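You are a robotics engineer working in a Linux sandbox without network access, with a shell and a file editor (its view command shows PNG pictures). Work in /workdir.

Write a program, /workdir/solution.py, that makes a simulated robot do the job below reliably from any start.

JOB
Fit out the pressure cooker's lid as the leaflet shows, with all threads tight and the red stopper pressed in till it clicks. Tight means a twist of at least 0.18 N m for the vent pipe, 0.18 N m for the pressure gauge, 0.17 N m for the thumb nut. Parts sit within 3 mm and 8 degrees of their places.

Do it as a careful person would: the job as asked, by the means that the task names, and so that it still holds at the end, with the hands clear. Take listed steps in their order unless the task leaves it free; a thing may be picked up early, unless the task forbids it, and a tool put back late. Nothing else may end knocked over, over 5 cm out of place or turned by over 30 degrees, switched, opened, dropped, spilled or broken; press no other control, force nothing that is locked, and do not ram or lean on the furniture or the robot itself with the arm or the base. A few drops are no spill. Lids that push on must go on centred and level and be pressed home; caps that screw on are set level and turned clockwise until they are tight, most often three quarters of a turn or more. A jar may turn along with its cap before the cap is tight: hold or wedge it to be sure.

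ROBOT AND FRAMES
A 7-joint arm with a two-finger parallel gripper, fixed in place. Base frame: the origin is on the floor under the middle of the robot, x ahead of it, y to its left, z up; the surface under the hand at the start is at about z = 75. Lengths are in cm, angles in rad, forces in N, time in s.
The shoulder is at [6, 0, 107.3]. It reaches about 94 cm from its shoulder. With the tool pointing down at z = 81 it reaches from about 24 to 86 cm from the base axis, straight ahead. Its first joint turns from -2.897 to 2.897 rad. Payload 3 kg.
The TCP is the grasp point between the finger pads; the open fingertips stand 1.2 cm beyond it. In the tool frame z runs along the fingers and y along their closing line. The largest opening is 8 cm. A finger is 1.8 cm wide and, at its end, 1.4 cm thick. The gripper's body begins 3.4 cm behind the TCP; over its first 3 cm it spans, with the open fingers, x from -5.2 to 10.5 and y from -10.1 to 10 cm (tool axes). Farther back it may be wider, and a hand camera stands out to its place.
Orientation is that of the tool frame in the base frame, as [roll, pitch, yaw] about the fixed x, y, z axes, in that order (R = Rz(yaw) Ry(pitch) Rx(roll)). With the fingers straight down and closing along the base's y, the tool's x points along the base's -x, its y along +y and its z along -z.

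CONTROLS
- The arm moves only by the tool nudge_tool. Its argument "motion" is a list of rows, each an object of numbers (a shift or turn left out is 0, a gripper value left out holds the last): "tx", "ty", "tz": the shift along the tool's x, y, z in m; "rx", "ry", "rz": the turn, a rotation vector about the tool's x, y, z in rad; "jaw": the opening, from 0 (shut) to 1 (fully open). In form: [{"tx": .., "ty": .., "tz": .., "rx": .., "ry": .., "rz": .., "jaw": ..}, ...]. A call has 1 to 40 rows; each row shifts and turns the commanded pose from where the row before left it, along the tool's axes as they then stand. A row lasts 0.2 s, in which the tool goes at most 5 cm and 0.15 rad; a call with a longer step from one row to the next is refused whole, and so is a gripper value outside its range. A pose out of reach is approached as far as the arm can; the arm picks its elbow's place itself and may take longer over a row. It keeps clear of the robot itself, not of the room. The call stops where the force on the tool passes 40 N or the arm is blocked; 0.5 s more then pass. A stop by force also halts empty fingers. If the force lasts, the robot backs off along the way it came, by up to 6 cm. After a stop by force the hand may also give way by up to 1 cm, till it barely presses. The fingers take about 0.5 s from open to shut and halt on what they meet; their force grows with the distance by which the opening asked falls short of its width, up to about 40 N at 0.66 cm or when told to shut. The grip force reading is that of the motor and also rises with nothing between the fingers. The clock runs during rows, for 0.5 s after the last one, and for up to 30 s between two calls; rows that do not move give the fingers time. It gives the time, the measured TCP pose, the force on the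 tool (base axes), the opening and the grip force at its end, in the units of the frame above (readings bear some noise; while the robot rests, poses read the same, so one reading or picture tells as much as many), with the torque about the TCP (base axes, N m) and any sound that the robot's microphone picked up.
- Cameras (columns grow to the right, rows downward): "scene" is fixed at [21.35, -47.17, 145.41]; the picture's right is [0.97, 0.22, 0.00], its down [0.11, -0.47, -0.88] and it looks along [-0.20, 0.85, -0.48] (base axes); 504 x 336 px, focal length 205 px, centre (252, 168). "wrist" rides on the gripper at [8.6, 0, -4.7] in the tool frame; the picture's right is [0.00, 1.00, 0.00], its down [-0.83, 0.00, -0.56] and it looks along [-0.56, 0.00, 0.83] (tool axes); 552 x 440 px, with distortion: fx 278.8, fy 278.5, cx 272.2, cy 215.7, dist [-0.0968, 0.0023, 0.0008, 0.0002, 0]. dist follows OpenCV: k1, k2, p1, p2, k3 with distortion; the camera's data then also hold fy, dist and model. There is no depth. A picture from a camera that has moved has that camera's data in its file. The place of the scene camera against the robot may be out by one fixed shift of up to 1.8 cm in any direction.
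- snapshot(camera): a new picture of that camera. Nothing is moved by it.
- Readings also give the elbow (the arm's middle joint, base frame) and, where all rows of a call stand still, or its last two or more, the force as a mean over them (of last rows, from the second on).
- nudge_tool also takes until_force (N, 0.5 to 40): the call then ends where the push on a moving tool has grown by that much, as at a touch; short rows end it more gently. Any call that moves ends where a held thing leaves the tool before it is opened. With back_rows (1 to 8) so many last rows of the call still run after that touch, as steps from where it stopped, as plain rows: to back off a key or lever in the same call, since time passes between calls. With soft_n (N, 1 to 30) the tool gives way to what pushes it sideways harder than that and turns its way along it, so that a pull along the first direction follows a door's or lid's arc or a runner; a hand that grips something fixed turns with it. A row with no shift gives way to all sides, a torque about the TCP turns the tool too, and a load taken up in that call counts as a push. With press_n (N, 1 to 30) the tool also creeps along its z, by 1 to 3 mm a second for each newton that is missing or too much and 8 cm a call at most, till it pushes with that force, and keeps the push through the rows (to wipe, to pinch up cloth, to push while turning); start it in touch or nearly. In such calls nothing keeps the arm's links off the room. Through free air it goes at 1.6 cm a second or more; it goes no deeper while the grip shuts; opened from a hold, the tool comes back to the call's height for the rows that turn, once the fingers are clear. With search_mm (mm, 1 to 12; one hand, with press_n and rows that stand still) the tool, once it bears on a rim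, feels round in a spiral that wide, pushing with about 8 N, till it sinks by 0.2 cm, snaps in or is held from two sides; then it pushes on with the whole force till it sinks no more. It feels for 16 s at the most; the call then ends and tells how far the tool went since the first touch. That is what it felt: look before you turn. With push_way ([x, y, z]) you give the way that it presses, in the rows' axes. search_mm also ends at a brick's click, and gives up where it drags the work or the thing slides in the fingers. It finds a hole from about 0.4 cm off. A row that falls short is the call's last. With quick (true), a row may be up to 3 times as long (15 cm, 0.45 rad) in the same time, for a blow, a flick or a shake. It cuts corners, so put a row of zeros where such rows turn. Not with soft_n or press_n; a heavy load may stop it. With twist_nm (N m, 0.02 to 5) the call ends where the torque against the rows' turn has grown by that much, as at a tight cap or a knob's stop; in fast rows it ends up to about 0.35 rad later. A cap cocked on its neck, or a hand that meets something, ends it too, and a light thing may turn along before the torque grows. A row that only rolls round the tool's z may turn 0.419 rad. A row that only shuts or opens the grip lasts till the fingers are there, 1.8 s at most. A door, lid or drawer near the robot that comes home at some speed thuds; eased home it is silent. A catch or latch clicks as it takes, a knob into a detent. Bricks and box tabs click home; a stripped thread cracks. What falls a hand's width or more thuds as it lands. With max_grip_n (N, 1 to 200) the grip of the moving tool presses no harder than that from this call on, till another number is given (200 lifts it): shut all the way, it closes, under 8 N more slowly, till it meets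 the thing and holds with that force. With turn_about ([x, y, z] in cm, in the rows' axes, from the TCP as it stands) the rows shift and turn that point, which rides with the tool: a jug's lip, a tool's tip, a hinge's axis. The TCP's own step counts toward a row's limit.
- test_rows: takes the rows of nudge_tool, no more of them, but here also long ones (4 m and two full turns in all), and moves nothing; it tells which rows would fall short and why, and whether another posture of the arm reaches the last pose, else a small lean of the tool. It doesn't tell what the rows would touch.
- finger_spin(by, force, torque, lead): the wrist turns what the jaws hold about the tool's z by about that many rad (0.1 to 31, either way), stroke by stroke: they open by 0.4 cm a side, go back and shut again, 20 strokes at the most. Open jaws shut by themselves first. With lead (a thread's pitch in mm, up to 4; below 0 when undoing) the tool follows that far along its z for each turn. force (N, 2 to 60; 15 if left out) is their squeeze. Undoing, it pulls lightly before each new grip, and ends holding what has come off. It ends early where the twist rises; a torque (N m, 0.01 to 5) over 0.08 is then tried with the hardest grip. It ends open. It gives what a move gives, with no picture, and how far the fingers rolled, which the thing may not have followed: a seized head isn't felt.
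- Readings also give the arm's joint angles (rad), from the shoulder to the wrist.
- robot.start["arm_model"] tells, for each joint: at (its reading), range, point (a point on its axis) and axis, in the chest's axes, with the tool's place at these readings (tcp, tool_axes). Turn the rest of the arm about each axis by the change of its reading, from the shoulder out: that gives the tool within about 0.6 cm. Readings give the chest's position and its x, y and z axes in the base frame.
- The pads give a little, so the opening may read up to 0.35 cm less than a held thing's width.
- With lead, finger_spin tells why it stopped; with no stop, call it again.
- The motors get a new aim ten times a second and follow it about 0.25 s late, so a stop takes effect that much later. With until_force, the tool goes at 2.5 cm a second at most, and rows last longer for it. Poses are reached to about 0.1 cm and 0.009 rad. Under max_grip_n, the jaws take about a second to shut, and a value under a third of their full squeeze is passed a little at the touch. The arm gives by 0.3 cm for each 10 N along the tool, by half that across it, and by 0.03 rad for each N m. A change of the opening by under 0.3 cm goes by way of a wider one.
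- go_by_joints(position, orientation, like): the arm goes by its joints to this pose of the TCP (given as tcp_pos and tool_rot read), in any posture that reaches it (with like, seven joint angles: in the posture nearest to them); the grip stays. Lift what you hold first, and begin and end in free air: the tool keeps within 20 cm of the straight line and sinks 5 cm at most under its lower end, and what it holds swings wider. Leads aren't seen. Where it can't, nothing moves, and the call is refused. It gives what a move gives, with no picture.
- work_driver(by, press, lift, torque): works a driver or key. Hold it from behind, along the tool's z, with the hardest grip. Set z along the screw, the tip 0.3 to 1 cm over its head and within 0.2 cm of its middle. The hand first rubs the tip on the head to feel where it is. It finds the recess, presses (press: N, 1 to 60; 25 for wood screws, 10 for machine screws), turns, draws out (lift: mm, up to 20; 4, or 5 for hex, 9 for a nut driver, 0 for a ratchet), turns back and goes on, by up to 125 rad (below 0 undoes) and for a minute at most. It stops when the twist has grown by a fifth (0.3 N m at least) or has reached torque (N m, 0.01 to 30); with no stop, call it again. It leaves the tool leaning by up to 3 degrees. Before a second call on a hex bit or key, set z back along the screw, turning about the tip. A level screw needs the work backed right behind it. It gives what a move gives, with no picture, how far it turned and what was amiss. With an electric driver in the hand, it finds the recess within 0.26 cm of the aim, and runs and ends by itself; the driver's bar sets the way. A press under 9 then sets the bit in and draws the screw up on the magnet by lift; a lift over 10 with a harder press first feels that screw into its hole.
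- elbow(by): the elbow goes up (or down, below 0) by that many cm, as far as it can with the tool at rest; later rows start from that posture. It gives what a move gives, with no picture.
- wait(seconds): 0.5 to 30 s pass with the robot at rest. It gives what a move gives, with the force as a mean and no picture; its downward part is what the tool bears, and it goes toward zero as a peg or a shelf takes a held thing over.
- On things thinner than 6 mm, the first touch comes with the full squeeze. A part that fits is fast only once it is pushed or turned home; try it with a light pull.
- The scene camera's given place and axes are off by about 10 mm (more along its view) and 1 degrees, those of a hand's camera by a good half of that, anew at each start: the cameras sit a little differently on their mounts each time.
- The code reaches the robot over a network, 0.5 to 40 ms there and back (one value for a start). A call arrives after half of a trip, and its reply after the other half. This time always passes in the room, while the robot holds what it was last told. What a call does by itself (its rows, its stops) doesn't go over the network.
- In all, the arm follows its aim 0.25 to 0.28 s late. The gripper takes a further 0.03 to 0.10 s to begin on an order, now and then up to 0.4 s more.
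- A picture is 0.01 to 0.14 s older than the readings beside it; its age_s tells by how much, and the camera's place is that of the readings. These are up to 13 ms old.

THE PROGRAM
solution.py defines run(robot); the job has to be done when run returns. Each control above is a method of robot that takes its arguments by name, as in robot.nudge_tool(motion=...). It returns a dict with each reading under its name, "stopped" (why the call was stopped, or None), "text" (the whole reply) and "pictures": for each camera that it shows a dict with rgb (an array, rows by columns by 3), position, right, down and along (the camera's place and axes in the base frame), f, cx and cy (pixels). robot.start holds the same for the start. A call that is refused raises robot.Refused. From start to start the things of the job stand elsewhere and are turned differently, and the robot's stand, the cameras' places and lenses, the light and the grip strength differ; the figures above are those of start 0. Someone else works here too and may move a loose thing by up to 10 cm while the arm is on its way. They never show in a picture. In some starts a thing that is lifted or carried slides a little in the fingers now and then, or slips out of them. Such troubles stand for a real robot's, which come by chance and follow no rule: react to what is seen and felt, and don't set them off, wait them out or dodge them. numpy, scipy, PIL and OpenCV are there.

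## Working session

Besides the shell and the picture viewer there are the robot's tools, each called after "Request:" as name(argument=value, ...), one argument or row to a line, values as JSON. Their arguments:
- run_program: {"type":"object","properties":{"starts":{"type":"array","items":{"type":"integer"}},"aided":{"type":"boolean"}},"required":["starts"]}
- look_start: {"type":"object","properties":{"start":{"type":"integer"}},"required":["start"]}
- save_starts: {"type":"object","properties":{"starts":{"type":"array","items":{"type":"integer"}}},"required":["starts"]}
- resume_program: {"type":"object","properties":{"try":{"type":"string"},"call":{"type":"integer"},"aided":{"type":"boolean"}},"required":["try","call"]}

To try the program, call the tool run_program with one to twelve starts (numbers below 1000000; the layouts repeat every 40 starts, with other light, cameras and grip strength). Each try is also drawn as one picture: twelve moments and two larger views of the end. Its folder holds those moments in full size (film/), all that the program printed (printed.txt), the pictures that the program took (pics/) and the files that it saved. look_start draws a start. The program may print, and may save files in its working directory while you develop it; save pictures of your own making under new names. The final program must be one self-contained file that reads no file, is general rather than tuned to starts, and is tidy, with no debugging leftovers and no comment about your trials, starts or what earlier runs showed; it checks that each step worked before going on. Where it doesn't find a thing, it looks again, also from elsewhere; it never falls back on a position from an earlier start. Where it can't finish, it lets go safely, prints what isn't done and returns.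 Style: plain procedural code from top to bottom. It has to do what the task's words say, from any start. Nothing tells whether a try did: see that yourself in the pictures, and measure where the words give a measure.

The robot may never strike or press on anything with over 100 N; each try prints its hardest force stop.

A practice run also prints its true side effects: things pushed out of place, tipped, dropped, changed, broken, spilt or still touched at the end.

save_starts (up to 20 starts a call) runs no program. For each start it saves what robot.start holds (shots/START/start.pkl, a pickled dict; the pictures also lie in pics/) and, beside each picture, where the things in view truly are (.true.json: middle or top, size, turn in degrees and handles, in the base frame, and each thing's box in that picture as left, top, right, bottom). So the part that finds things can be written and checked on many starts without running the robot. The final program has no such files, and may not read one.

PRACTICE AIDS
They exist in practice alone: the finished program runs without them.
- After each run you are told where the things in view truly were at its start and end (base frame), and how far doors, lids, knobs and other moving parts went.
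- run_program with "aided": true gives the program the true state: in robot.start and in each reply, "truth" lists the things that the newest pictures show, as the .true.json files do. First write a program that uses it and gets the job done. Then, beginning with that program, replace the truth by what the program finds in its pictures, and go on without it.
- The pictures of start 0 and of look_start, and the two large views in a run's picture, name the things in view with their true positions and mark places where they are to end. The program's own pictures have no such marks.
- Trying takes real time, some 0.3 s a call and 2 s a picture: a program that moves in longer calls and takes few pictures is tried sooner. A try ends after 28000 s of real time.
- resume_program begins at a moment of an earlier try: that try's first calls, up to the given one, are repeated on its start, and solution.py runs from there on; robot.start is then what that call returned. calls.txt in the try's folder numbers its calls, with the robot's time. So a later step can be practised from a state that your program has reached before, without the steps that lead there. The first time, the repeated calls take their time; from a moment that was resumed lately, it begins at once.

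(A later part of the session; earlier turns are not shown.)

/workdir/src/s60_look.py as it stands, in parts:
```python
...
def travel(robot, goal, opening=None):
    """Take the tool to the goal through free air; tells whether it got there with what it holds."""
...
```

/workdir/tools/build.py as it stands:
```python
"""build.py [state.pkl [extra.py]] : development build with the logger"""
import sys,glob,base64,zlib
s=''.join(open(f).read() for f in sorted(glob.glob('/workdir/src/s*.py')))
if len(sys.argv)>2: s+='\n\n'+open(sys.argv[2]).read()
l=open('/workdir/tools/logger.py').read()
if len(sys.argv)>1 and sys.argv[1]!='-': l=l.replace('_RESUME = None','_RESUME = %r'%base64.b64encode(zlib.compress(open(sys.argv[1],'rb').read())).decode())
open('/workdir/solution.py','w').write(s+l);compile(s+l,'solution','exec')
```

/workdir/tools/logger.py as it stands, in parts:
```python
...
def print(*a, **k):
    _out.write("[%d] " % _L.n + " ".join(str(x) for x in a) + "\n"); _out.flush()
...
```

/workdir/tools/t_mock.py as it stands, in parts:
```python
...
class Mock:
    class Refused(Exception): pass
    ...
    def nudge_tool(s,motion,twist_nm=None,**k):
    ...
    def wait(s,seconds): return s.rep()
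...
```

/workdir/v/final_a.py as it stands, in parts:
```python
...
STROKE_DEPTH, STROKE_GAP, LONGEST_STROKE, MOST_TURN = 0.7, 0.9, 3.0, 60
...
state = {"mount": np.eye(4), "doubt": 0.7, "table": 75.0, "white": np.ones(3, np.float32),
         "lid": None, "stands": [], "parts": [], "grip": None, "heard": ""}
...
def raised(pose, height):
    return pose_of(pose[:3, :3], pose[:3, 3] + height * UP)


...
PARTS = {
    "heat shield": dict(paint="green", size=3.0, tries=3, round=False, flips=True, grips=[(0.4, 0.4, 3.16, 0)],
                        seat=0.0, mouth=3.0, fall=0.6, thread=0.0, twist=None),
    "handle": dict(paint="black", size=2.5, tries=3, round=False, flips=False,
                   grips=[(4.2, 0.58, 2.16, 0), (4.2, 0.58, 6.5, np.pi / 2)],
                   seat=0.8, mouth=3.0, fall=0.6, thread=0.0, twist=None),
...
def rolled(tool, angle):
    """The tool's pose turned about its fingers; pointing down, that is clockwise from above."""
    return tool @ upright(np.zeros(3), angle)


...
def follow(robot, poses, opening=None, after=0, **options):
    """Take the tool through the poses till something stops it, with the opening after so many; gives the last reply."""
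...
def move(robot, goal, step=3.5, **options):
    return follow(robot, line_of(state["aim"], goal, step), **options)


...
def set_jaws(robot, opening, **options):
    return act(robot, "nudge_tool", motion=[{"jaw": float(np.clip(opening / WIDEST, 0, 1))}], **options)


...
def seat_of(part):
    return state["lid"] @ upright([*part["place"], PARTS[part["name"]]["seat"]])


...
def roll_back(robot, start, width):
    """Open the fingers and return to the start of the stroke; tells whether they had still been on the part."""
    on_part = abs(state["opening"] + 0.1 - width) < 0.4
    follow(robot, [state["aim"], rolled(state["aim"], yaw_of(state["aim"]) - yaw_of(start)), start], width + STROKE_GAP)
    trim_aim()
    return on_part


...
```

```bash
cd /workdir; grep -n "slow" runs/027_start216/notes.txt | sed -n 24,27p; grep -c . runs/027_start216/calls.txt; sed -n '1,2p;476,490p' runs/027_start216/calls.txt | cut -c1-120
```

```text
35:[124] slow 0.08 False rolled 1.44 M 0.01 g 41.4 z 82.08 yaw 133.0
36:[128] slow 0.08 False rolled 1.45 M 0.01 g 41.3 z 82.14 yaw 50.0
37:[132] slow 0.08 True rolled 0.62 M -0.07 g 40.5 z 82.17 yaw 15.0
38:[136] slow 0.08 True rolled 0.11 M 0.02 g 40.9 z 82.08 yaw 14.0
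588
1 3.7 s nudge_tool
2 4.8 s wait
476 891.8 s snapshot
477 892.7 s nudge_tool
478 898.3 s nudge_tool
479 900.2 s nudge_tool
480 900.2 s snapshot
481 901.5 s nudge_tool
482 907.1 s nudge_tool
483 908.8 s nudge_tool
484 908.8 s snapshot
485 909.7 s nudge_tool
486 915.3 s nudge_tool
487 917.2 s nudge_tool
488 917.2 s snapshot
489 918.1 s nudge_tool
490 922.0 s nudge_tool
```

```bash
cd /workdir; cat > solution.py <<'E'
import numpy as np
def run(robot):
    out=open('notes.txt','w')
    def yaw():
        return [t['yaw'] for t in robot.snapshot(camera='wrist')['truth'] if t['name']=='thumb nut' and t['centre'][2]>80]
    robot.nudge_tool(motion=[{'jaw':0}],max_grip_n=200)
    robot.nudge_tool(motion=[{'rz':.1,'tz':.00002}]*3)
    for k in range(28):
        r=robot.nudge_tool(motion=[{'rz':.04}]);w=robot.wait(seconds=1)
        print(k,r['moment'][2],w['moment'][2],r['opening'],round(np.degrees(r['tool_rot'][2]),1),yaw(),file=out)
    for k in range(20):
        r=robot.nudge_tool(motion=[{'rz':-.04}])
        print('undo',k,r['moment'][2],r['opening'],round(np.degrees(r['tool_rot'][2]),1),yaw(),file=out)
    out.close()
E
```

```text
(no output)
```

Request:
resume_program(
  try="runs/027_start216",
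  call=488,
  aided=true,
)

```text
start 216: the program ran to its end; ended at 997 s after 126 calls; force stops 0; side effects: presto nut1 is still touched; picture: runs/029_start216/film.png
truly, at the start (base frame, cm): cooker lid middle [63.2, -4.6, 78.4], turned -89.0 degrees; fibre washer middle [51.2, 28.9, 77.0], turned -85.0 degrees; fibre washer middle [52.0, 19.9, 77.0], turned -85.0 degrees; valve weight middle [89.1, 23.3, 76.5], turned -20.0 degrees; lock pin middle [55.7, 34.0, 77.4], turned 123.0 degrees; heat shield middle [60.7, -37.2, 77.2], turned -87.0 degrees; lid handle middle [45.6, -37.7, 77.5], turned -91.0 degrees; vent pipe middle [83.3, 23.7, 76.9], turned 89.0 degrees; pressure gauge middle [57.3, 25.1, 77.5], turned -72.0 degrees; safety stopper middle [43.5, 21.3, 76.1], turned 66.0 degrees; thumb nut middle [55.6, -37.6, 76.5], turned 96.0 degrees; thumb nut middle [55.9, -32.0, 76.5], turned -87.0 degrees; valve board middle [62.5, 25.3, 76.5], turned -85.0 degrees
truly, at the end (base frame, cm): cooker lid middle [63.1, -4.5, 78.4], turned -88.0 degrees; fibre washer middle [68.7, 1.8, 79.5], turned -109.0 degrees; valve weight middle [89.1, 23.3, 76.5], turned -20.0 degrees; heat shield middle [62.1, -4.5, 79.2], turned -88.0 degrees; lid handle middle [62.1, -4.5, 82.1], turned -88.0 degrees; vent pipe middle [68.7, 1.9, 81.7], turned 151.0 degrees; pressure gauge middle [69.1, -10.5, 81.5], turned -42.0 degrees; safety stopper middle [55.8, 0.3, 80.0], turned 37.0 degrees; thumb nut middle [55.6, -37.6, 76.5], turned 96.0 degrees; valve board middle [62.5, 25.3, 76.5], turned -85.0 degrees; cooker lid leaflet middle [99.6, -7.4, 88.3], turned -105.0 degrees; handle board middle [63.7, -37.1, 76.5], turned -87.0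 degrees
```

```bash
cd /workdir; cat runs/029_start216/notes.txt
```

```text
0 0.05 0.15 2.18 -64.9 [19.0]
1 0.15 0.0 2.18 -67.2 [17.0]
2 0.09 0.1 2.18 -69.6 [14.0]
3 0.08 0.07 2.18 -71.7 [12.0]
4 0.05 0.03 2.18 -74.1 [10.0]
5 0.04 -0.02 2.18 -76.5 [7.0]
6 0.12 0.16 2.18 -78.6 [5.0]
7 0.18 0.07 2.18 -80.8 [3.0]
8 -0.05 0.05 2.18 -83.3 [1.0]
9 0.14 -0.03 2.18 -85.3 [-1.0]
10 0.03 0.07 2.18 -87.8 [-3.0]
11 0.02 0.12 2.18 -90.0 [-5.0]
12 0.03 0.06 2.21 -92.4 [-6.0]
13 0.23 0.1 2.21 -94.6 [-8.0]
14 0.23 -0.04 2.21 -96.9 [-9.0]
15 0.18 0.14 2.21 -99.4 [-10.0]
16 0.22 0.15 2.21 -101.6 [-12.0]
17 0.2 0.17 2.21 -103.8 [-13.0]
18 0.17 0.12 2.21 -106.2 [-13.0]
19 0.03 0.13 2.21 -108.4 [-14.0]
20 0.13 -0.14 2.21 -110.7 [-15.0]
21 -0.01 0.07 2.2 -113.2 [-15.0]
22 0.05 -0.09 2.16 -115.6 [-15.0]
23 -0.12 0.04 2.14 -117.9 [-13.0]
24 -0.09 -0.08 2.09 -120.1 [-10.0]
25 0.0 0.04 2.09 -122.2 [-10.0]
26 0.24 0.12 2.09 -124.5 [-12.0]
27 0.06 0.18 2.09 -126.6 [-13.0]
undo 0 0.1 2.09 -125.0 [-12.0]
undo 1 0.01 2.09 -122.5 [-10.0]
undo 2 0.01 2.09 -120.2 [-8.0]
undo 3 -0.03 2.09 -118.1 [-6.0]
undo 4 -0.26 2.09 -115.7 [-4.0]
undo 5 -0.14 2.09 -113.5 [-2.0]
undo 6 0.01 2.09 -111.2 [0.0]
undo 7 -0.02 2.09 -109.0 [2.0]
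undo 8 -0.04 2.09 -106.6 [5.0]
undo 9 -0.04 2.09 -104.2 [7.0]
undo 10 -0.02 2.09 -102.0 [9.0]
undo 11 -0.07 2.09 -99.7 [11.0]
undo 12 -0.11 2.09 -97.5 [13.0]
undo 13 -0.16 2.09 -95.3 [16.0]
undo 14 -0.07 2.09 -93.0 [18.0]
undo 15 -0.07 2.09 -90.7 [20.0]
undo 16 -0.08 2.09 -88.3 [23.0]
undo 17 -0.07 2.09 -86.0 [25.0]
undo 18 0.0 2.09 -83.4 [28.0]
undo 19 -0.02 2.09 -81.4 [30.0]
```

```bash
cd /workdir; tail -1 runs/029_start216/calls.txt; cat > solution.py <<'E'
import numpy as np,json
def run(robot):
    out=open('notes.txt','w')
    def yaw():
        y=[t['yaw'] for t in robot.snapshot(camera='wrist')['truth'] if t['name']=='thumb nut' and t['centre'][2]>80]
        return y[0] if y else None
    robot.nudge_tool(motion=[{'rz':.08}]*2)
    robot.nudge_tool(motion=[{'jaw':.4}])
    robot.nudge_tool(motion=[{'rz':-.785/4}]*4)
    robot.nudge_tool(motion=[{'jaw':0}],max_grip_n=200)
    for cycle,n in enumerate((50,60,66)):
      for way in (1,-1):
        for k in range(n):
            r=robot.nudge_tool(motion=[{'rz':.02*way}])
            print(json.dumps([cycle,way,k,r['moment'][2],r['opening'],round(np.degrees(r['tool_rot'][2]),1),yaw() if k%3==0 else None,r['contact_force'],'heard' in r['text']]),file=out)
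    out.close()
E
```

```text
614 997.2 s snapshot
```

Request:
resume_program(
  try="runs/029_start216",
  call=614,
  aided=true,
)

```text
start 216: the program ran to its end; ended at 1266 s after 474 calls; force stops 0; side effects: presto nut1 is still touched; presto handle is still touched; picture: runs/030_start216/film.png
truly, at the start (base frame, cm): cooker lid middle [63.2, -4.6, 78.4], turned -89.0 degrees; fibre washer middle [51.2, 28.9, 77.0], turned -85.0 degrees; fibre washer middle [52.0, 19.9, 77.0], turned -85.0 degrees; valve weight middle [89.1, 23.3, 76.5], turned -20.0 degrees; lock pin middle [55.7, 34.0, 77.4], turned 123.0 degrees; heat shield middle [60.7, -37.2, 77.2], turned -87.0 degrees; lid handle middle [45.6, -37.7, 77.5], turned -91.0 degrees; vent pipe middle [83.3, 23.7, 76.9], turned 89.0 degrees; pressure gauge middle [57.3, 25.1, 77.5], turned -72.0 degrees; safety stopper middle [43.5, 21.3, 76.1], turned 66.0 degrees; thumb nut middle [55.6, -37.6, 76.5], turned 96.0 degrees; thumb nut middle [55.9, -32.0, 76.5], turned -87.0 degrees; valve board middle [62.5, 25.3, 76.5], turned -85.0 degrees
truly, at the end (base frame, cm): cooker lid middle [62.8, -4.1, 78.4], turned -88.0 degrees; fibre washer middle [68.4, 2.2, 79.5], turned -109.0 degrees; valve weight middle [89.1, 23.3, 76.5], turned -20.0 degrees; heat shield middle [61.8, -4.2, 79.2], turned -88.0 degrees; lid handle middle [61.9, -4.1, 82.1], turned -88.0 degrees; vent pipe middle [68.4, 2.3, 81.7], turned 152.0 degrees; pressure gauge middle [68.8, -10.1, 81.5], turned -41.0 degrees; thumb nut middle [55.6, -37.6, 76.5], turned 96.0 degrees; thumb nut middle [61.6, 2.0, 81.2], turned 20.0 degrees; valve board middle [62.5, 25.3, 76.5], turned -85.0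 degrees; cooker lid leaflet middle [99.6, -7.4, 88.3], turned -105.0 degrees; handle board middle [63.7, -37.1, 76.5], turned -87.0 degrees
```

```bash
cd /workdir; cat > v/plot.py <<'E'
import json,sys,numpy as np
R=[json.loads(l) for l in open(sys.argv[1])]
for c in sorted({r[0] for r in R}):
  for w in (1,-1):
    S=[r for r in R if r[0]==c and r[1]==w]
    print('cycle',c,'way',w)
    for i in range(0,len(S),6):
        s=S[i:i+6];m=[r[3] for r in s]
        print('  tool %6.1f nut %s open %.2f  M %.2f +-%.2f  F %s'%(s[0][5],[r[6] for r in s if r[6] is not None],s[0][4],np.mean(m),np.std(m),np.round(np.mean([r[7] for r in s],0),1)),any(r[8] for r in s) or '')
E
python v/plot.py runs/030_start216/notes.txt
```

```text
cycle 0 way 1
  tool  -46.4 nut [20.0, 17.0] open 2.06  M 0.15 +-0.01  F [-0.4 -0.2  0.6] 
  tool  -53.1 nut [14.0, 11.0] open 2.06  M 0.12 +-0.05  F [ 0.  -0.1  0.6] 
  tool  -59.9 nut [8.0, 5.0] open 2.06  M 0.13 +-0.06  F [-1.2 -0.6  1.3] 
  tool  -66.8 nut [2.0, -2.0] open 2.06  M 0.14 +-0.08  F [-2.1 -1.   1.4] 
  tool  -73.8 nut [-5.0, -8.0] open 2.06  M 0.18 +-0.08  F [-0.5 -0.7  0.9] 
  tool  -80.7 nut [] open 2.06  M 0.15 +-0.08  F [-0.9 -0.4  1.3] 
  tool  -87.6 nut [] open 2.06  M 0.16 +-0.10  F [-0.   0.1  1. ] 
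  tool  -94.3 nut [-27.0] open 2.07  M 0.34 +-0.14  F [-1.2  0.1  1.5] 
  tool -101.1 nut [-30.0] open 2.09  M 0.26 +-0.07  F [ 0.   1.  -0.9] 
cycle 0 way -1
  tool -101.6 nut [-31.0, -31.0] open 2.09  M -0.01 +-0.16  F [-1.2  1.7 -0.8] 
  tool  -95.1 nut [] open 2.08  M -0.16 +-0.07  F [-4.6  2.8  0.5] 
  tool  -88.4 nut [] open 2.09  M -0.14 +-0.07  F [-5.   3.3  0.2] 
  tool  -81.2 nut [-12.0] open 2.09  M -0.11 +-0.04  F [-7.2  3.1  1.3] 
  tool  -74.2 nut [-8.0, -4.0] open 2.08  M -0.05 +-0.07  F [-4.2  3.5  0.3] 
  tool  -67.4 nut [-1.0, 3.0] open 2.08  M -0.03 +-0.09  F [-4.6  3.6  0.1] 
  tool  -60.4 nut [6.0, 9.0] open 2.08  M -0.02 +-0.06  F [-2.3  1.7 -0.1] 
  tool  -53.5 nut [13.0, 16.0] open 2.08  M -0.07 +-0.06  F [-0.3  0.1  0.5] 
  tool  -46.9 nut [20.0] open 2.08  M -0.08 +-0.03  F [-0.4 -0.4 -1.4] 
cycle 1 way 1
  tool  -46.2 nut [21.0, 17.0] open 2.08  M 0.09 +-0.04  F [-0.8  0.5 -1.2] 
  tool  -53.3 nut [14.0, 11.0] open 2.08  M 0.15 +-0.04  F [ 0.1  1.8 -0.8] 
  tool  -60.2 nut [8.0, 5.0] open 2.08  M 0.16 +-0.04  F [ 0.   0.  -0.3] 
  tool  -66.9 nut [2.0, -2.0] open 2.08  M 0.11 +-0.08  F [-0.4  0.  -0.3] 
  tool  -73.8 nut [-5.0, -8.0] open 2.08  M 0.17 +-0.10  F [-0.6  0.2 -1.3] 
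  tool  -80.6 nut [] open 2.08  M 0.23 +-0.07  F [-0.   0.7 -0.7] 
  tool  -87.5 nut [] open 2.08  M 0.23 +-0.05  F [-0.9 -0.2 -1.3] 
  tool  -94.4 nut [-27.0] open 2.09  M 0.28 +-0.09  F [-3.4  2.9  2.2] 
  tool -101.0 nut [-30.0, -33.0] open 2.06  M 0.30 +-0.09  F [-4.   2.8 -0.1] 
  tool -107.9 nut [-36.0, -39.0] open 2.07  M 0.29 +-0.09  F [-4.2  2.4  1.2] 
cycle 1 way -1
  tool -112.9 nut [-41.0, -41.0] open 2.09  M 0.11 +-0.11  F [-1.8  2.8  2. ] 
  tool -106.9 nut [-41.0, -38.0] open 2.03  M -0.17 +-0.04  F [-5.3  2.8  2.4] 
  tool -100.0 nut [-35.0, -31.0] open 2.04  M -0.20 +-0.04  F [-3.8  3.2  1.8] 
  tool  -93.1 nut [] open 2.04  M -0.26 +-0.11  F [-4.1  2.7 -0.2] 
  tool  -86.1 nut [] open 2.04  M -0.11 +-0.09  F [-3.6  1.6  0.5] 
  tool  -79.0 nut [-13.0, -9.0] open 2.03  M -0.02 +-0.11  F [0.5 1.2 0.2] 
  tool  -72.1 nut [-6.0, -2.0] open 2.03  M -0.04 +-0.08  F [-0.5  0.8 -0. ] 
  tool  -65.1 nut [1.0, 5.0] open 2.03  M -0.08 +-0.06  F [1.6 1.  0.2] 
  tool  -58.3 nut [8.0, 12.0] open 2.03  M -0.04 +-0.05  F [3.4 1.6 1.5] 
  tool  -51.5 nut [15.0, 19.0] open 2.03  M -0.14 +-0.06  F [2.6 1.9 2.2] 
cycle 2 way 1
  tool  -46.3 nut [21.0, 17.0] open 2.03  M 0.09 +-0.04  F [3.1 1.  2.6] 
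  tool  -53.3 nut [14.0, 11.0] open 2.03  M 0.11 +-0.04  F [4.1 2.2 0.4] 
  tool  -59.9 nut [8.0, 5.0] open 2.03  M 0.10 +-0.07  F [0.4 0.3 0.5] 
  tool  -67.1 nut [1.0, -2.0] open 2.03  M 0.12 +-0.11  F [-1.  -0.3  0.8] 
  tool  -73.9 nut [-5.0, -8.0] open 2.03  M 0.11 +-0.05  F [-0.4 -0.6  0.4] 
  tool  -80.6 nut [] open 2.03  M 0.19 +-0.10  F [-3.2 -0.9  2.2] 
  tool  -87.5 nut [] open 2.03  M 0.38 +-0.12  F [-5.2  0.7  2.8] 
  tool  -94.2 nut [-27.0] open 2.04  M 0.36 +-0.09  F [-3.   1.5  0.4] 
  tool -101.1 nut [-30.0, -32.0] open 2.07  M 0.37 +-0.06  F [-1.7  2.7  1.2] 
  tool -108.1 nut [-35.0, -38.0] open 2.09  M 0.32 +-0.08  F [-4.4  2.9  2. ] 
  tool -115.1 nut [-40.0, -42.0] open 2.12  M 0.26 +-0.05  F [-2.   4.   0.5] 
cycle 2 way -1
  tool -120.0 nut [-44.0, -45.0] open 2.12  M 0.17 +-0.05  F [-2.8  3.7  1.5] 
  tool -113.4 nut [-46.0, -44.0] open 2.05  M -0.10 +-0.04  F [-2.4  1.5  3.3] 
  tool -106.9 nut [-42.0, -38.0] open 2.05  M -0.21 +-0.07  F [-0.9  0.1  2.1] 
  tool  -99.8 nut [-35.0] open 2.05  M -0.27 +-0.06  F [-3.   0.6  1.3] 
  tool  -93.1 nut [] open 2.05  M -0.16 +-0.12  F [-1.6  0.4 -0.9] 
  tool  -86.0 nut [] open 2.04  M -0.04 +-0.06  F [-2.6  1.8 -1. ] 
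  tool  -78.8 nut [-12.0, -9.0] open 2.04  M -0.06 +-0.09  F [-1.7  1.8 -0.6] 
  tool  -72.1 nut [-5.0, -2.0] open 2.04  M -0.02 +-0.05  F [ 0.2 -0.1 -0. ] 
  tool  -65.3 nut [2.0, 5.0] open 2.04  M -0.00 +-0.06  F [ 1.8  2.7 -0.3] 
  tool  -58.2 nut [9.0, 12.0] open 2.04  M -0.08 +-0.07  F [ 2.   2.7 -0. ] 
  tool  -51.4 nut [15.0, 18.0] open 2.04  M -0.46 +-0.20  F [ 0.6  3.2 -0.1] 
```

```bash
cd /workdir; cat > tools/x_curve.py <<'E'
import json
_NAMES={'gauge':'pressure gauge'}
def yaw_true(robot,part):
    r=robot.snapshot(camera='wrist');p=seat_of(part)[:2,3]
    t=[t for t in r['truth'] if t['name']==_NAMES.get(part['name'],part['name']) and np.hypot(*(t['centre'][:2]-p))<1]
    l=[t['yaw'] for t in r['truth'] if t['name']=='cooker lid']
    return [t[0]['yaw'] if t else None]+l
def screw_tight(robot, part):
    facts, (start, span) = PARTS[part["name"]], part["strokes"]
    start, width = seat_of(part) @ start, facts["grips"][0][2]
    middle = rolled(start, min(span / 2, 0.7))
    travel(robot, raised(middle, 3), width + STROKE_GAP);move(robot, middle, 0.4, until_force=4)
    roll_back(robot, start, width)
    for i in range(40):
        set_jaws(robot,0,max_grip_n=200)
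        a=state['aim'];r=follow(robot,[rolled(raised(a,-0.02*x),x) for x in np.arange(0,span,.06)],twist_nm=.08)
        if r['stopped']: break
        roll_back(robot,start,width)
    print('span',span,'strokes',i,yaw_true(robot,part))
    roll_back(robot,start,width)
    follow(robot,[rolled(start,.6)]);set_jaws(robot,0,max_grip_n=200);follow(robot,[rolled(start,x) for x in np.arange(.6,-.01,-.06)])
    print('undone',yaw_true(robot,part))
    set_jaws(robot,width+.9);set_jaws(robot,0,max_grip_n=200)
    out=open(part['name']+'.txt','w')
    for cycle in range(3):
        for k in range(int(min(span,1.6)/.02)):
            r=follow(robot,[rolled(start,.02*k)])
            out.write(json.dumps([cycle,1,k,r['moment'][2],r['opening'],round(np.degrees(r['tool_rot'][2]),1),yaw_true(robot,part) if k%6==0 else None,r['contact_force'],'heard' in r['text']])+'\n');out.flush()
            if np.hypot(*r['contact_force'][:2])>14 or 'heard' in r['text']: break
        if not roll_back(robot,start,width): break
        set_jaws(robot,0,max_grip_n=200)
    set_jaws(robot,width+.9)
    move(robot, raised(state["aim"], 3), 0.5, until_force=6)
    if part['name']=='gauge': raise robot.Refused('end')
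    return True
def clear_hand(robot): pass
E
python tools/build.py data/026_start216/state_0128.pkl tools/x_curve.py
```

```text
(no output)
```

Request:
resume_program(
  try="runs/026_start216",
  call=128,
  aided=true,
)

```text
start 216: the program ran to its end; ended at 925 s after 711 calls; force stops 0; side effects: none; picture: runs/031_start216/film.png
truly, at the start (base frame, cm): cooker lid middle [63.2, -4.6, 78.4], turned -89.0 degrees; fibre washer middle [51.2, 28.9, 77.0], turned -85.0 degrees; fibre washer middle [52.0, 19.9, 77.0], turned -85.0 degrees; valve weight middle [89.1, 23.3, 76.5], turned -20.0 degrees; lock pin middle [55.7, 34.0, 77.4], turned 123.0 degrees; heat shield middle [60.7, -37.2, 77.2], turned -87.0 degrees; lid handle middle [45.6, -37.7, 77.5], turned -91.0 degrees; vent pipe middle [83.3, 23.7, 76.9], turned 89.0 degrees; pressure gauge middle [57.3, 25.1, 77.5], turned -72.0 degrees; safety stopper middle [43.5, 21.3, 76.1], turned 66.0 degrees; thumb nut middle [55.6, -37.6, 76.5], turned 96.0 degrees; thumb nut middle [55.9, -32.0, 76.5], turned -87.0 degrees; valve board middle [62.5, 25.3, 76.5], turned -85.0 degrees
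truly, at the end (base frame, cm): cooker lid middle [64.8, -3.2, 78.4], turned -104.0 degrees; fibre washer middle [69.0, -10.5, 79.5], turned -154.0 degrees; valve weight middle [89.1, 23.3, 76.5], turned -20.0 degrees; lock pin middle [55.7, 34.0, 77.4], turned 123.0 degrees; heat shield middle [60.7, -37.2, 77.2], turned -87.0 degrees; lid handle middle [45.6, -37.7, 77.5], turned -91.0 degrees; pressure gauge middle [69.0, -10.6, 81.5], turned -87.0 degrees; safety stopper middle [43.5, 21.3, 76.1], turned 66.0 degrees; thumb nut middle [55.6, -37.6, 76.5], turned 96.0 degrees; thumb nut middle [55.9, -32.0, 76.5], turned -87.0 degrees; handle board middle [63.7, -37.1, 76.5], turned -87.0 degrees; cooker lid leaflet middle [99.6, -7.4, 88.3], turned -105.0 degrees; valve board middle [62.5, 25.3, 76.5], turned -85.0 degrees
```

```bash
cd /workdir; grep "span\|undone\|HEARD\|Error" runs/031_start216/notes.txt; python v/plot.py "runs/031_start216/vent pipe.txt" | grep -v "way -1" | cut -c1-75 | head -32; python v/plot.py runs/031_start216/gauge.txt | grep -v "way -1"
```

```text
[54] span 2.95 strokes 6 [163.0, -88.0]
[59] undone [-163.0, -88.0]
[414] span 2.95 strokes 6 [-27.0, -89.0]
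[419] undone [7.0, -89.0]
cycle 0 way 1
  tool  -48.6 nut [[-163.0, -88.0]] open 2.45  M -0.01 +-0.03  F [-0.   0.2
  tool  -55.1 nut [[-169.0, -88.0]] open 2.45  M 0.02 +-0.02  F [-0.6  0.5 
  tool  -62.0 nut [[-176.0, -88.0]] open 2.45  M 0.03 +-0.02  F [-0.6  1.1 
  tool  -69.0 nut [[177.0, -88.0]] open 2.45  M 0.02 +-0.02  F [-0.3 -0.2 -
  tool  -75.8 nut [[170.0, -88.0]] open 2.45  M 0.03 +-0.03  F [-1.2 -0.4  
  tool  -82.7 nut [[163.0, -88.0]] open 2.45  M 0.10 +-0.03  F [ 0.6 -0.2  
  tool  -89.6 nut [[156.0, -88.0]] open 2.45  M 0.24 +-0.08  F [-0.8 -0.1  
  tool  -96.1 nut [[152.0, -88.0]] open 2.45  M 0.29 +-0.04  F [-1.   0.4  
  tool -103.1 nut [[150.0, -88.0]] open 2.45  M 0.29 +-0.05  F [-0.6  0.1  
  tool -109.7 nut [[149.0, -88.0]] open 2.48  M 0.40 +-0.03  F [-3.3  0.1  
  tool -116.6 nut [[148.0, -88.0]] open 2.49  M 0.28 +-0.05  F [-2.6  1.5  
  tool -123.9 nut [[147.0, -88.0]] open 2.54  M 0.21 +-0.03  F [-3.8  1.1  
  tool -130.8 nut [[147.0, -88.0]] open 2.50  M 0.14 +-0.03  F [-5.2  1.8  
  tool -137.8 nut [[146.0, -88.0]] open 2.47  M 0.24 +-0.01  F [-3.3  2.2  
cycle 1 way 1
  tool  -48.7 nut [[146.0, -88.0]] open 2.48  M 0.20 +-0.14  F [ 0.3 -1.4  
  tool  -54.8 nut [[146.0, -88.0]] open 2.46  M 0.27 +-0.04  F [-0.4 -0.2  
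  tool  -62.0 nut [[145.0, -88.0]] open 2.46  M 0.29 +-0.06  F [-0.2 -0.4  
  tool  -68.6 nut [[144.0, -88.0]] open 2.45  M 0.41 +-0.05  F [0.8 0.2 2.4
  tool  -75.6 nut [[143.0, -88.0]] open 2.51  M 0.32 +-0.07  F [-0.8 -0.2  
  tool  -82.8 nut [[143.0, -88.0]] open 2.52  M 0.17 +-0.04  F [-0.2  0.2  
  tool  -90.1 nut [[143.0, -88.0]] open 2.49  M 0.12 +-0.02  F [-0.5  0.3  
  tool  -96.6 nut [[143.0, -88.0]] open 2.42  M 0.26 +-0.04  F [ 0.5 -0.4  
  tool -103.4 nut [[142.0, -88.0]] open 2.45  M 0.30 +-0.04  F [-0.6 -0.7  
  tool -110.3 nut [[142.0, -88.0]] open 2.45  M 0.27 +-0.08  F [-0.5  0.8  
  tool -116.9 nut [[141.0, -88.0]] open 2.44  M 0.38 +-0.05  F [-0.1  0.6  
  tool -123.9 nut [[141.0, -88.0]] open 2.49  M 0.28 +-0.06  F [ 0.8 -0.1  
  tool -131.0 nut [[140.0, -88.0]] open 2.50  M 0.20 +-0.02  F [-0.2 -0.3  
  tool -138.2 nut [[140.0, -88.0]] open 2.51  M 0.12 +-0.02  F [-0.6  1.   
cycle 2 way 1
  tool  -49.0 nut [[140.0, -88.0]] open 2.47  M 0.12 +-0.09  F [ 0.6  0.3 -
cycle 0 way 1
  tool  -59.8 nut [[7.0, -88.0]] open 4.72  M 0.01 +-0.03  F [-0.4 -0.2  1.3] 
  tool  -66.4 nut [[1.0, -88.0]] open 4.72  M 0.01 +-0.03  F [0.4 0.  0.5] 
  tool  -73.3 nut [[-6.0, -88.0]] open 4.72  M 0.00 +-0.02  F [-0.5 -0.1  1.2] 
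  tool  -80.4 nut [[-14.0, -88.0]] open 4.72  M 0.02 +-0.04  F [-1.1 -0.6  1.1] 
  tool  -87.1 nut [[-20.0, -88.0]] open 4.72  M 0.01 +-0.04  F [1.  0.4 0.2] 
  tool  -94.1 nut [[-27.0, -88.0]] open 4.72  M 0.06 +-0.05  F [ 1.2 -0.4  0.2] 
  tool -101.1 nut [[-34.0, -89.0]] open 4.72  M 0.18 +-0.11  F [-2.4 -1.2  1. ] 
  tool -107.3 nut [[-40.0, -89.0]] open 4.72  M 0.34 +-0.10  F [-3.3 -1.6  0.3] 
  tool -114.0 nut [[-46.0, -89.0]] open 4.72  M 0.49 +-0.05  F [-2.7 -1.5  0.2] 
  tool -120.5 nut [[-49.0, -89.0]] open 4.72  M 0.43 +-0.23  F [-4.4  0.5  0.2] 
  tool -127.5 nut [[-50.0, -89.0]] open 4.66  M 0.69 +-0.16  F [-3.2  0.  -1.4] 
  tool -134.0 nut [[-54.0, -90.0]] open 4.68  M 0.86 +-0.14  F [-2.1 -0.9  0.7] 
  tool -141.1 nut [[-58.0, -91.0]] open 4.67  M 0.74 +-0.25  F [-0.3 -1.1 -2.5] 
  tool -147.8 nut [[-61.0, -92.0]] open 4.72  M 0.82 +-0.03  F [-0.9  0.1  0.5] 
cycle 1 way 1
  tool  -60.1 nut [[-61.0, -92.0]] open 4.72  M 0.64 +-0.20  F [-3.  -3.3  0.5] 
  tool  -65.6 nut [[-62.0, -92.0]] open 4.71  M 0.45 +-0.11  F [-1.8 -0.8  0.4] 
  tool  -72.5 nut [[-62.0, -92.0]] open 4.68  M 0.87 +-0.18  F [-1.8 -0.6  1.2] 
  tool  -78.7 nut [[-63.0, -92.0]] open 4.66  M 0.96 +-0.15  F [-3.1 -2.4  0.3] 
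  tool  -86.1 nut [[-65.0, -92.0]] open 4.78  M 0.66 +-0.11  F [-2.8 -2.4 -0.1] 
  tool  -93.5 nut [[-65.0, -92.0]] open 4.71  M 0.41 +-0.16  F [-2.7 -1.3 -0.4] 
  tool  -99.9 nut [[-66.0, -93.0]] open 4.69  M 0.77 +-0.23  F [-2.5 -0.6 -0.2] 
  tool -106.8 nut [[-69.0, -95.0]] open 4.68  M 0.90 +-0.20  F [-4.7 -0.3  1.9] 
  tool -113.6 nut [[-71.0, -96.0]] open 4.73  M 0.65 +-0.06  F [-4.4  1.   1. ] 
  tool -120.9 nut [[-72.0, -96.0]] open 4.72  M 0.43 +-0.13  F [-4.   0.6  0.3] 
  tool -128.1 nut [[-72.0, -96.0]] open 4.66  M 0.89 +-0.28  F [-2.5  0.2  0.5] 
  tool -133.8 nut [[-73.0, -97.0]] open 4.69  M 0.83 +-0.21  F [-0.1 -0.1  0.7] 
  tool -141.4 nut [[-74.0, -97.0]] open 4.71  M 0.65 +-0.14  F [ 1.2 -0.3  0.7] 
  tool -149.1 nut [[-74.0, -97.0]] open 4.69  M 0.37 +-0.00  F [-0.8  0.6  0.7] 
cycle 2 way 1
  tool  -60.4 nut [[-74.0, -96.0]] open 4.66  M 0.54 +-0.24  F [-4.  -4.1  0.7] 
  tool  -65.1 nut [[-74.0, -97.0]] open 4.66  M 1.09 +-0.08  F [-3.3 -3.9  1.2] 
  tool  -72.2 nut [[-76.0, -97.0]] open 4.70  M 0.79 +-0.04  F [-3.6 -3.4  0.7] 
  tool  -79.5 nut [[-76.0, -97.0]] open 4.73  M 0.56 +-0.13  F [-3.6 -1.6  0.6] 
  tool  -86.6 nut [[-76.0, -97.0]] open 4.66  M 0.89 +-0.18  F [-5.  -1.6  1.6] 
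  tool  -92.7 nut [[-77.0, -97.0]] open 4.66  M 0.94 +-0.16  F [-4.1 -1.7  0. ] 
  tool -100.2 nut [[-79.0, -98.0]] open 4.72  M 0.72 +-0.11  F [-2.4  0.1  0.9] 
  tool -107.3 nut [[-79.0, -98.0]] open 4.66  M 0.52 +-0.14  F [-3.6 -0.1  1. ] 
  tool -113.9 nut [[-79.0, -98.0]] open 4.65  M 0.63 +-0.25  F [-2.1 -0.7 -0.6] 
  tool -121.0 nut [[-83.0, -101.0]] open 4.69  M 0.89 +-0.08  F [-3.2  0.   0.6] 
  tool -127.7 nut [[-83.0, -101.0]] open 4.71  M 0.67 +-0.10  F [-0.1 -0.3  0.6] 
  tool -135.3 nut [[-84.0, -101.0]] open 4.67  M 0.46 +-0.20  F [-0.1 -0.   0.2] 
  tool -141.7 nut [[-84.0, -101.0]] open 4.65  M 0.91 +-0.13  F [-1.3 -0.7 -0.1] 
  tool -148.1 nut [[-87.0, -104.0]] open 4.69  M 0.88 +-0.20  F [-1.  -0.4  0.2] 
```

```bash
cd /workdir; python - <<'E'
s=open('tools/x_curve.py').read()
s=s.replace("for cycle in range(3):","for cycle in range(1):")
s=s.replace("""    set_jaws(robot,width+.9)
    move(robot, raised""","""    for step in (.03,.03,.03,.06,.06,.06,.12,.12,.12,.03,.03,.03,.015,.015):
        if part['name']=='gauge': break
        set_jaws(robot,0,max_grip_n=200)
        r=follow(robot,[rolled(start,x) for x in np.arange(0,min(span,1.4),step)])
        on=roll_back(robot,start,width);print('slow',step,r['contact_force'],r['opening'],yaw_true(robot,part))
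        if not on: break
    set_jaws(robot,width+.9)
    move(robot, raised""")
s=s.replace("if part['name']=='gauge': raise","if part['name']=='weight': raise").replace("part['name']+'.txt'","part['name']+str(int(part['place'][0]))+'.txt'")
open('tools/x_curve2.py','w').write(s)
E
python tools/build.py data/026_start213/state_0110.pkl tools/x_curve2.py
```

```text
(no output)
```

Request:
resume_program(
  try="runs/026_start213",
  call=110,
  aided=true,
)

```text
start 213: the program ran to its end; ended at 2484 s after 1286 calls; force stops 0; side effects: none; picture: runs/032_start213/film.png
truly, at the start (base frame, cm): cooker lid middle [52.0, 30.1, 78.4], turned -45.0 degrees; fibre washer middle [21.7, 46.0, 77.0], turned -42.0 degrees; fibre washer middle [28.3, 40.0, 77.0], turned -42.0 degrees; valve weight middle [23.0, 33.8, 76.5], turned -58.0 degrees; lock pin middle [11.9, 42.5, 76.6], turned -158.0 degrees; heat shield middle [72.0, 7.9, 77.2], turned -45.0 degrees; lid handle middle [81.1, 12.4, 78.3], turned 137.0 degrees; vent pipe middle [47.8, 53.9, 77.7], turned -101.0 degrees; pressure gauge middle [9.2, 54.2, 76.7], turned -122.0 degrees; safety stopper middle [15.9, 55.8, 76.1], turned 147.0 degrees; thumb nut middle [73.9, -5.8, 75.7], turned -121.0 degrees; thumb nut middle [58.5, 11.1, 76.1], turned 40.0 degrees; valve board middle [32.4, 51.1, 76.5], turned -42.0 degrees
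truly, at the end (base frame, cm): cooker lid middle [51.2, 30.3, 78.4], turned -46.0 degrees; fibre washer middle [51.1, 38.8, 79.5], turned -66.0 degrees; valve weight middle [51.1, 38.8, 83.3], turned 156.0 degrees; lock pin middle [49.6, 21.8, 80.5], turned 146.0 degrees; heat shield middle [50.4, 29.6, 79.2], turned -46.0 degrees; lid handle middle [50.5, 29.6, 82.1], turned 134.0 degrees; vent pipe middle [51.1, 38.8, 81.7], turned -27.0 degrees; pressure gauge middle [59.7, 29.9, 81.5], turned -120.0 degrees; safety stopper middle [42.6, 28.9, 80.0], turned 100.0 degrees; thumb nut middle [46.2, 34.1, 81.2], turned -129.0 degrees; thumb nut middle [54.8, 25.2, 81.2], turned -53.0 degrees; cooker lid leaflet middle [68.8, 59.2, 88.3], turned -43.0 degrees; valve board middle [32.4, 51.2, 76.5], turned -42.0 degrees; handle board middle [74.1, 10.0, 76.5], turned -45.0 degrees
```

```bash
cd /workdir; grep "span\|undone\|HEARD\|Error\|slow\|=====" runs/032_start213/notes.txt | cut -d' ' -f2- | cut -c1-70; for f in runs/032_start213/*6.txt; do echo $f; python v/plot.py "$f" | grep -v "way" | cut -c13-68; done
```

```text
===== vent pipe t 0 clock 0
span 2.95 strokes 6 [-6.0, -45.0]
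undone [28.0, -45.0]
slow 0.03 [-2.5, -1.0, 0.1] 2.44 [-20.0, -45.0]
slow 0.03 [-0.9, -0.3, 0.5] 2.5 [-21.0, -45.0]
slow 0.03 [-1.7, -1.5, 0.6] 2.48 [-22.0, -45.0]
slow 0.06 [-0.6, -0.4, 0.1] 2.45 [-23.0, -45.0]
slow 0.06 [-1.5, -1.1, 0.8] 2.5 [-23.0, -45.0]
slow 0.06 [-3.1, -0.9, 1.2] 2.46 [-23.0, -45.0]
slow 0.12 [-3.6, -0.8, 0.2] 2.48 [-24.0, -45.0]
slow 0.12 [-2.8, 0.3, 0.1] 2.46 [-24.0, -45.0]
slow 0.12 [-2.0, -0.3, 1.0] 2.47 [-24.0, -45.0]
slow 0.03 [-2.9, -1.1, 1.7] 2.46 [-25.0, -45.0]
slow 0.03 [0.0, 0.0, 0.5] 2.48 [-25.0, -45.0]
slow 0.03 [-2.7, 0.3, 1.4] 2.47 [-25.0, -45.0]
slow 0.015 [-3.1, 0.4, 0.6] 2.46 [-26.0, -45.0]
slow 0.015 [-2.9, -0.2, -0.1] 2.46 [-27.0, -45.0]
===== gauge t 365 clock 589.7
span 2.95 strokes 6 [-100.0, -45.0]
undone [-66.0, -45.0]
===== stopper t 698 clock 824.7
HEARD ['heard: snap']
===== lock pin t 762 clock 875.9
===== heat shield t 818 clock 921.8
===== handle t 877 clock 975.1
===== thumb nut t 944 clock 1025.5
===== thumb nut t 999 clock 1072.8
span 1.4500000000000002 strokes 24 [-65.0, -45.0]
undone [-25.0, -45.0]
slow 0.03 [-1.9, 0.2, -0.1] 2.16 [-112.0, -45.0]
slow 0.03 [-6.0, -3.0, 1.4] 2.2 [-116.0, -45.0]
slow 0.03 [-1.1, 1.3, -2.0] 2.22 [-119.0, -45.0]
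slow 0.06 [-8.3, -3.7, 5.3] 2.22 [-119.0, -45.0]
slow 0.06 [-1.1, -0.9, -0.1] 2.24 [-119.0, -45.0]
slow 0.06 [-9.9, -5.7, 6.2] 2.22 [-120.0, -45.0]
slow 0.12 [-4.0, -3.4, -0.1] 2.22 [-120.0, -45.0]
slow 0.12 [-8.4, -3.8, 1.9] 2.23 [-119.0, -45.0]
slow 0.12 [-5.4, -2.3, 0.6] 2.23 [-119.0, -45.0]
slow 0.03 [-8.3, -4.4, 4.3] 2.23 [-121.0, -45.0]
slow 0.03 [-4.1, -1.1, -0.4] 2.22 [-122.0, -45.0]
slow 0.03 [-6.2, -3.4, -0.2] 2.25 [-124.0, -46.0]
slow 0.015 [-3.9, -5.1, 0.5] 2.24 [-129.0, -46.0]
slow 0.015 [-4.9, -3.6, 1.8] 2.24 [-131.0, -46.0]
===== thumb nut t 1821 clock 1585.7
===== thumb nut t 1847 clock 1626.1
===== thumb nut t 1880 clock 1672.4
===== thumb nut t 1908 clock 1706.3
===== thumb nut t 1955 clock 1775.3
===== thumb nut t 1984 clock 1820.5
===== thumb nut t 2009 clock 1858.7
span 1.4000000000000001 strokes 26 [-22.0, -46.0]
undone [15.0, -46.0]
slow 0.03 [0.8, 1.0, -0.4] 2.22 [-47.0, -46.0]
slow 0.03 [0.7, 0.2, 0.3] 2.22 [-48.0, -46.0]
slow 0.03 [-0.6, -0.9, -0.2] 2.18 [-49.0, -46.0]
slow 0.06 [-0.7, 0.8, 0.1] 2.2 [-49.0, -46.0]
slow 0.06 [0.2, -0.1, 0.6] 2.21 [-49.0, -46.0]
slow 0.06 [1.2, -0.1, 0.1] 2.18 [-50.0, -46.0]
slow 0.12 [0.6, 0.0, -0.5] 2.16 [-50.0, -46.0]
slow 0.12 [-0.1, -0.9, 0.6] 2.17 [-50.0, -46.0]
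slow 0.12 [0.7, -0.1, 0.5] 2.17 [-50.0, -46.0]
slow 0.03 [4.0, 1.5, 0.3] 2.22 [-51.0, -46.0]
slow 0.03 [0.1, 0.1, 0.2] 2.17 [-51.0, -46.0]
slow 0.03 [1.0, 0.4, 0.2] 2.18 [-52.0, -46.0]
slow 0.015 [-1.1, -0.3, 0.6] 2.17 [-53.0, -46.0]
slow 0.015 [0.5, -0.4, -0.4] 2.17 [-53.0, -46.0]
===== weight t 3266 clock 2375.0
===== weight t 3281 clock 2404.8
runs/032_start213/gauge6.txt
5 nut [[-66.0, -45.0]] open 4.73  M 0.02 +-0.02  F [0.1 
3 nut [[-73.0, -45.0]] open 4.73  M 0.02 +-0.04  F [ 1.1
3 nut [[-80.0, -45.0]] open 4.73  M 0.01 +-0.03  F [0.6 
3 nut [[-87.0, -45.0]] open 4.73  M 0.01 +-0.03  F [-0.1
0 nut [[-93.0, -45.0]] open 4.73  M 0.02 +-0.01  F [-0.3
7 nut [[-100.0, -45.0]] open 4.73  M 0.11 +-0.02  F [-0.
6 nut [[-107.0, -45.0]] open 4.73  M 0.23 +-0.04  F [ 0.
2 nut [[-113.0, -45.0]] open 4.73  M 0.26 +-0.07  F [-0.
5 nut [[-114.0, -45.0]] open 4.73  M 0.30 +-0.11  F [ 0.
7 nut [[-115.0, -45.0]] open 4.66  M 0.48 +-0.14  F [ 0.
7 nut [[-118.0, -45.0]] open 4.73  M 0.40 +-0.15  F [ 0.
7 nut [[-119.0, -45.0]] open 4.77  M 0.33 +-0.07  F [-0.
9 nut [[-119.0, -45.0]] open 4.73  M 0.30 +-0.11  F [ 0.
3 nut [[-120.0, -45.0]] open 4.71  M 0.55 +-0.03  F [-0.
runs/032_start213/thumb nut-6.txt
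3 nut [[-26.0, -45.0]] open 2.07  M -0.00 +-0.02  F [-0.
9 nut [[-32.0, -45.0]] open 2.07  M 0.02 +-0.03  F [ 0.4
9 nut [[-39.0, -45.0]] open 2.07  M 0.03 +-0.03  F [-0.1
8 nut [[-46.0, -45.0]] open 2.07  M 0.03 +-0.02  F [-0.3
5 nut [[-53.0, -45.0]] open 2.08  M 0.05 +-0.02  F [-0.4
5 nut [[-60.0, -45.0]] open 2.08  M 0.05 +-0.02  F [-0.4
4 nut [[-66.0, -45.0]] open 2.07  M 0.11 +-0.02  F [-1.2
4 nut [[-73.0, -45.0]] open 2.07  M 0.12 +-0.02  F [-1.5
2 nut [[-79.0, -45.0]] open 2.08  M 0.09 +-0.05  F [-2.1
1 nut [[-85.0, -45.0]] open 2.08  M 0.19 +-0.07  F [-3.6
0 nut [[-92.0, -45.0]] open 2.08  M 0.10 +-0.07  F [-4.1
8 nut [[-98.0, -45.0]] open 2.08  M 0.19 +-0.05  F [-3.3
runs/032_start213/thumb nut6.txt
7 nut [[16.0, -46.0]] open 2.08  M 0.02 +-0.02  F [-0.4 
4 nut [[9.0, -46.0]] open 2.08  M -0.00 +-0.02  F [-0.7 
3 nut [[2.0, -46.0]] open 2.09  M 0.01 +-0.02  F [-0.  -
2 nut [[-5.0, -46.0]] open 2.09  M 0.00 +-0.02  F [-0.2 
2 nut [[-12.0, -46.0]] open 2.09  M 0.03 +-0.02  F [-0.7
0 nut [[-18.0, -46.0]] open 2.09  M 0.04 +-0.03  F [-0.1
8 nut [[-24.0, -46.0]] open 2.09  M 0.04 +-0.02  F [-1.1
7 nut [[-31.0, -46.0]] open 2.09  M 0.06 +-0.02  F [-0.4
4 nut [[-37.0, -46.0]] open 2.09  M 0.19 +-0.06  F [ 0.1
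1 nut [[-43.0, -46.0]] open 2.09  M 0.26 +-0.04  F [ 0.3
1 nut [[-46.0, -46.0]] open 2.15  M 0.19 +-0.03  F [-0.2
3 nut [[-46.0, -46.0]] open 2.20  M 0.18 +-0.03  F [-0.7
runs/032_start213/vent pipe-6.txt
7 nut [[28.0, -45.0]] open 2.53  M 0.01 +-0.03  F [-0.4 
5 nut [[21.0, -45.0]] open 2.53  M 0.01 +-0.01  F [-0.5 
3 nut [[15.0, -45.0]] open 2.53  M 0.04 +-0.02  F [-1.6 
1 nut [[8.0, -45.0]] open 2.53  M -0.00 +-0.01  F [-0.7 
1 nut [[1.0, -45.0]] open 2.53  M 0.04 +-0.02  F [-2.8 -
9 nut [[-6.0, -45.0]] open 2.53  M 0.08 +-0.05  F [-1.6 
9 nut [[-13.0, -45.0]] open 2.53  M 0.16 +-0.03  F [-1.2
4 nut [[-15.0, -45.0]] open 2.54  M 0.12 +-0.03  F [-2. 
4 nut [[-16.0, -45.0]] open 2.54  M 0.07 +-0.02  F [-1.8
6 nut [[-16.0, -45.0]] open 2.52  M 0.11 +-0.01  F [-2.5
1 nut [[-17.0, -45.0]] open 2.49  M 0.18 +-0.02  F [-2.5
4 nut [[-18.0, -45.0]] open 2.49  M 0.14 +-0.02  F [-3.4
3 nut [[-18.0, -45.0]] open 2.52  M 0.16 +-0.03  F [-3.4
6 nut [[-19.0, -45.0]] open 2.52  M 0.23 +-0.02  F [-2. 
```

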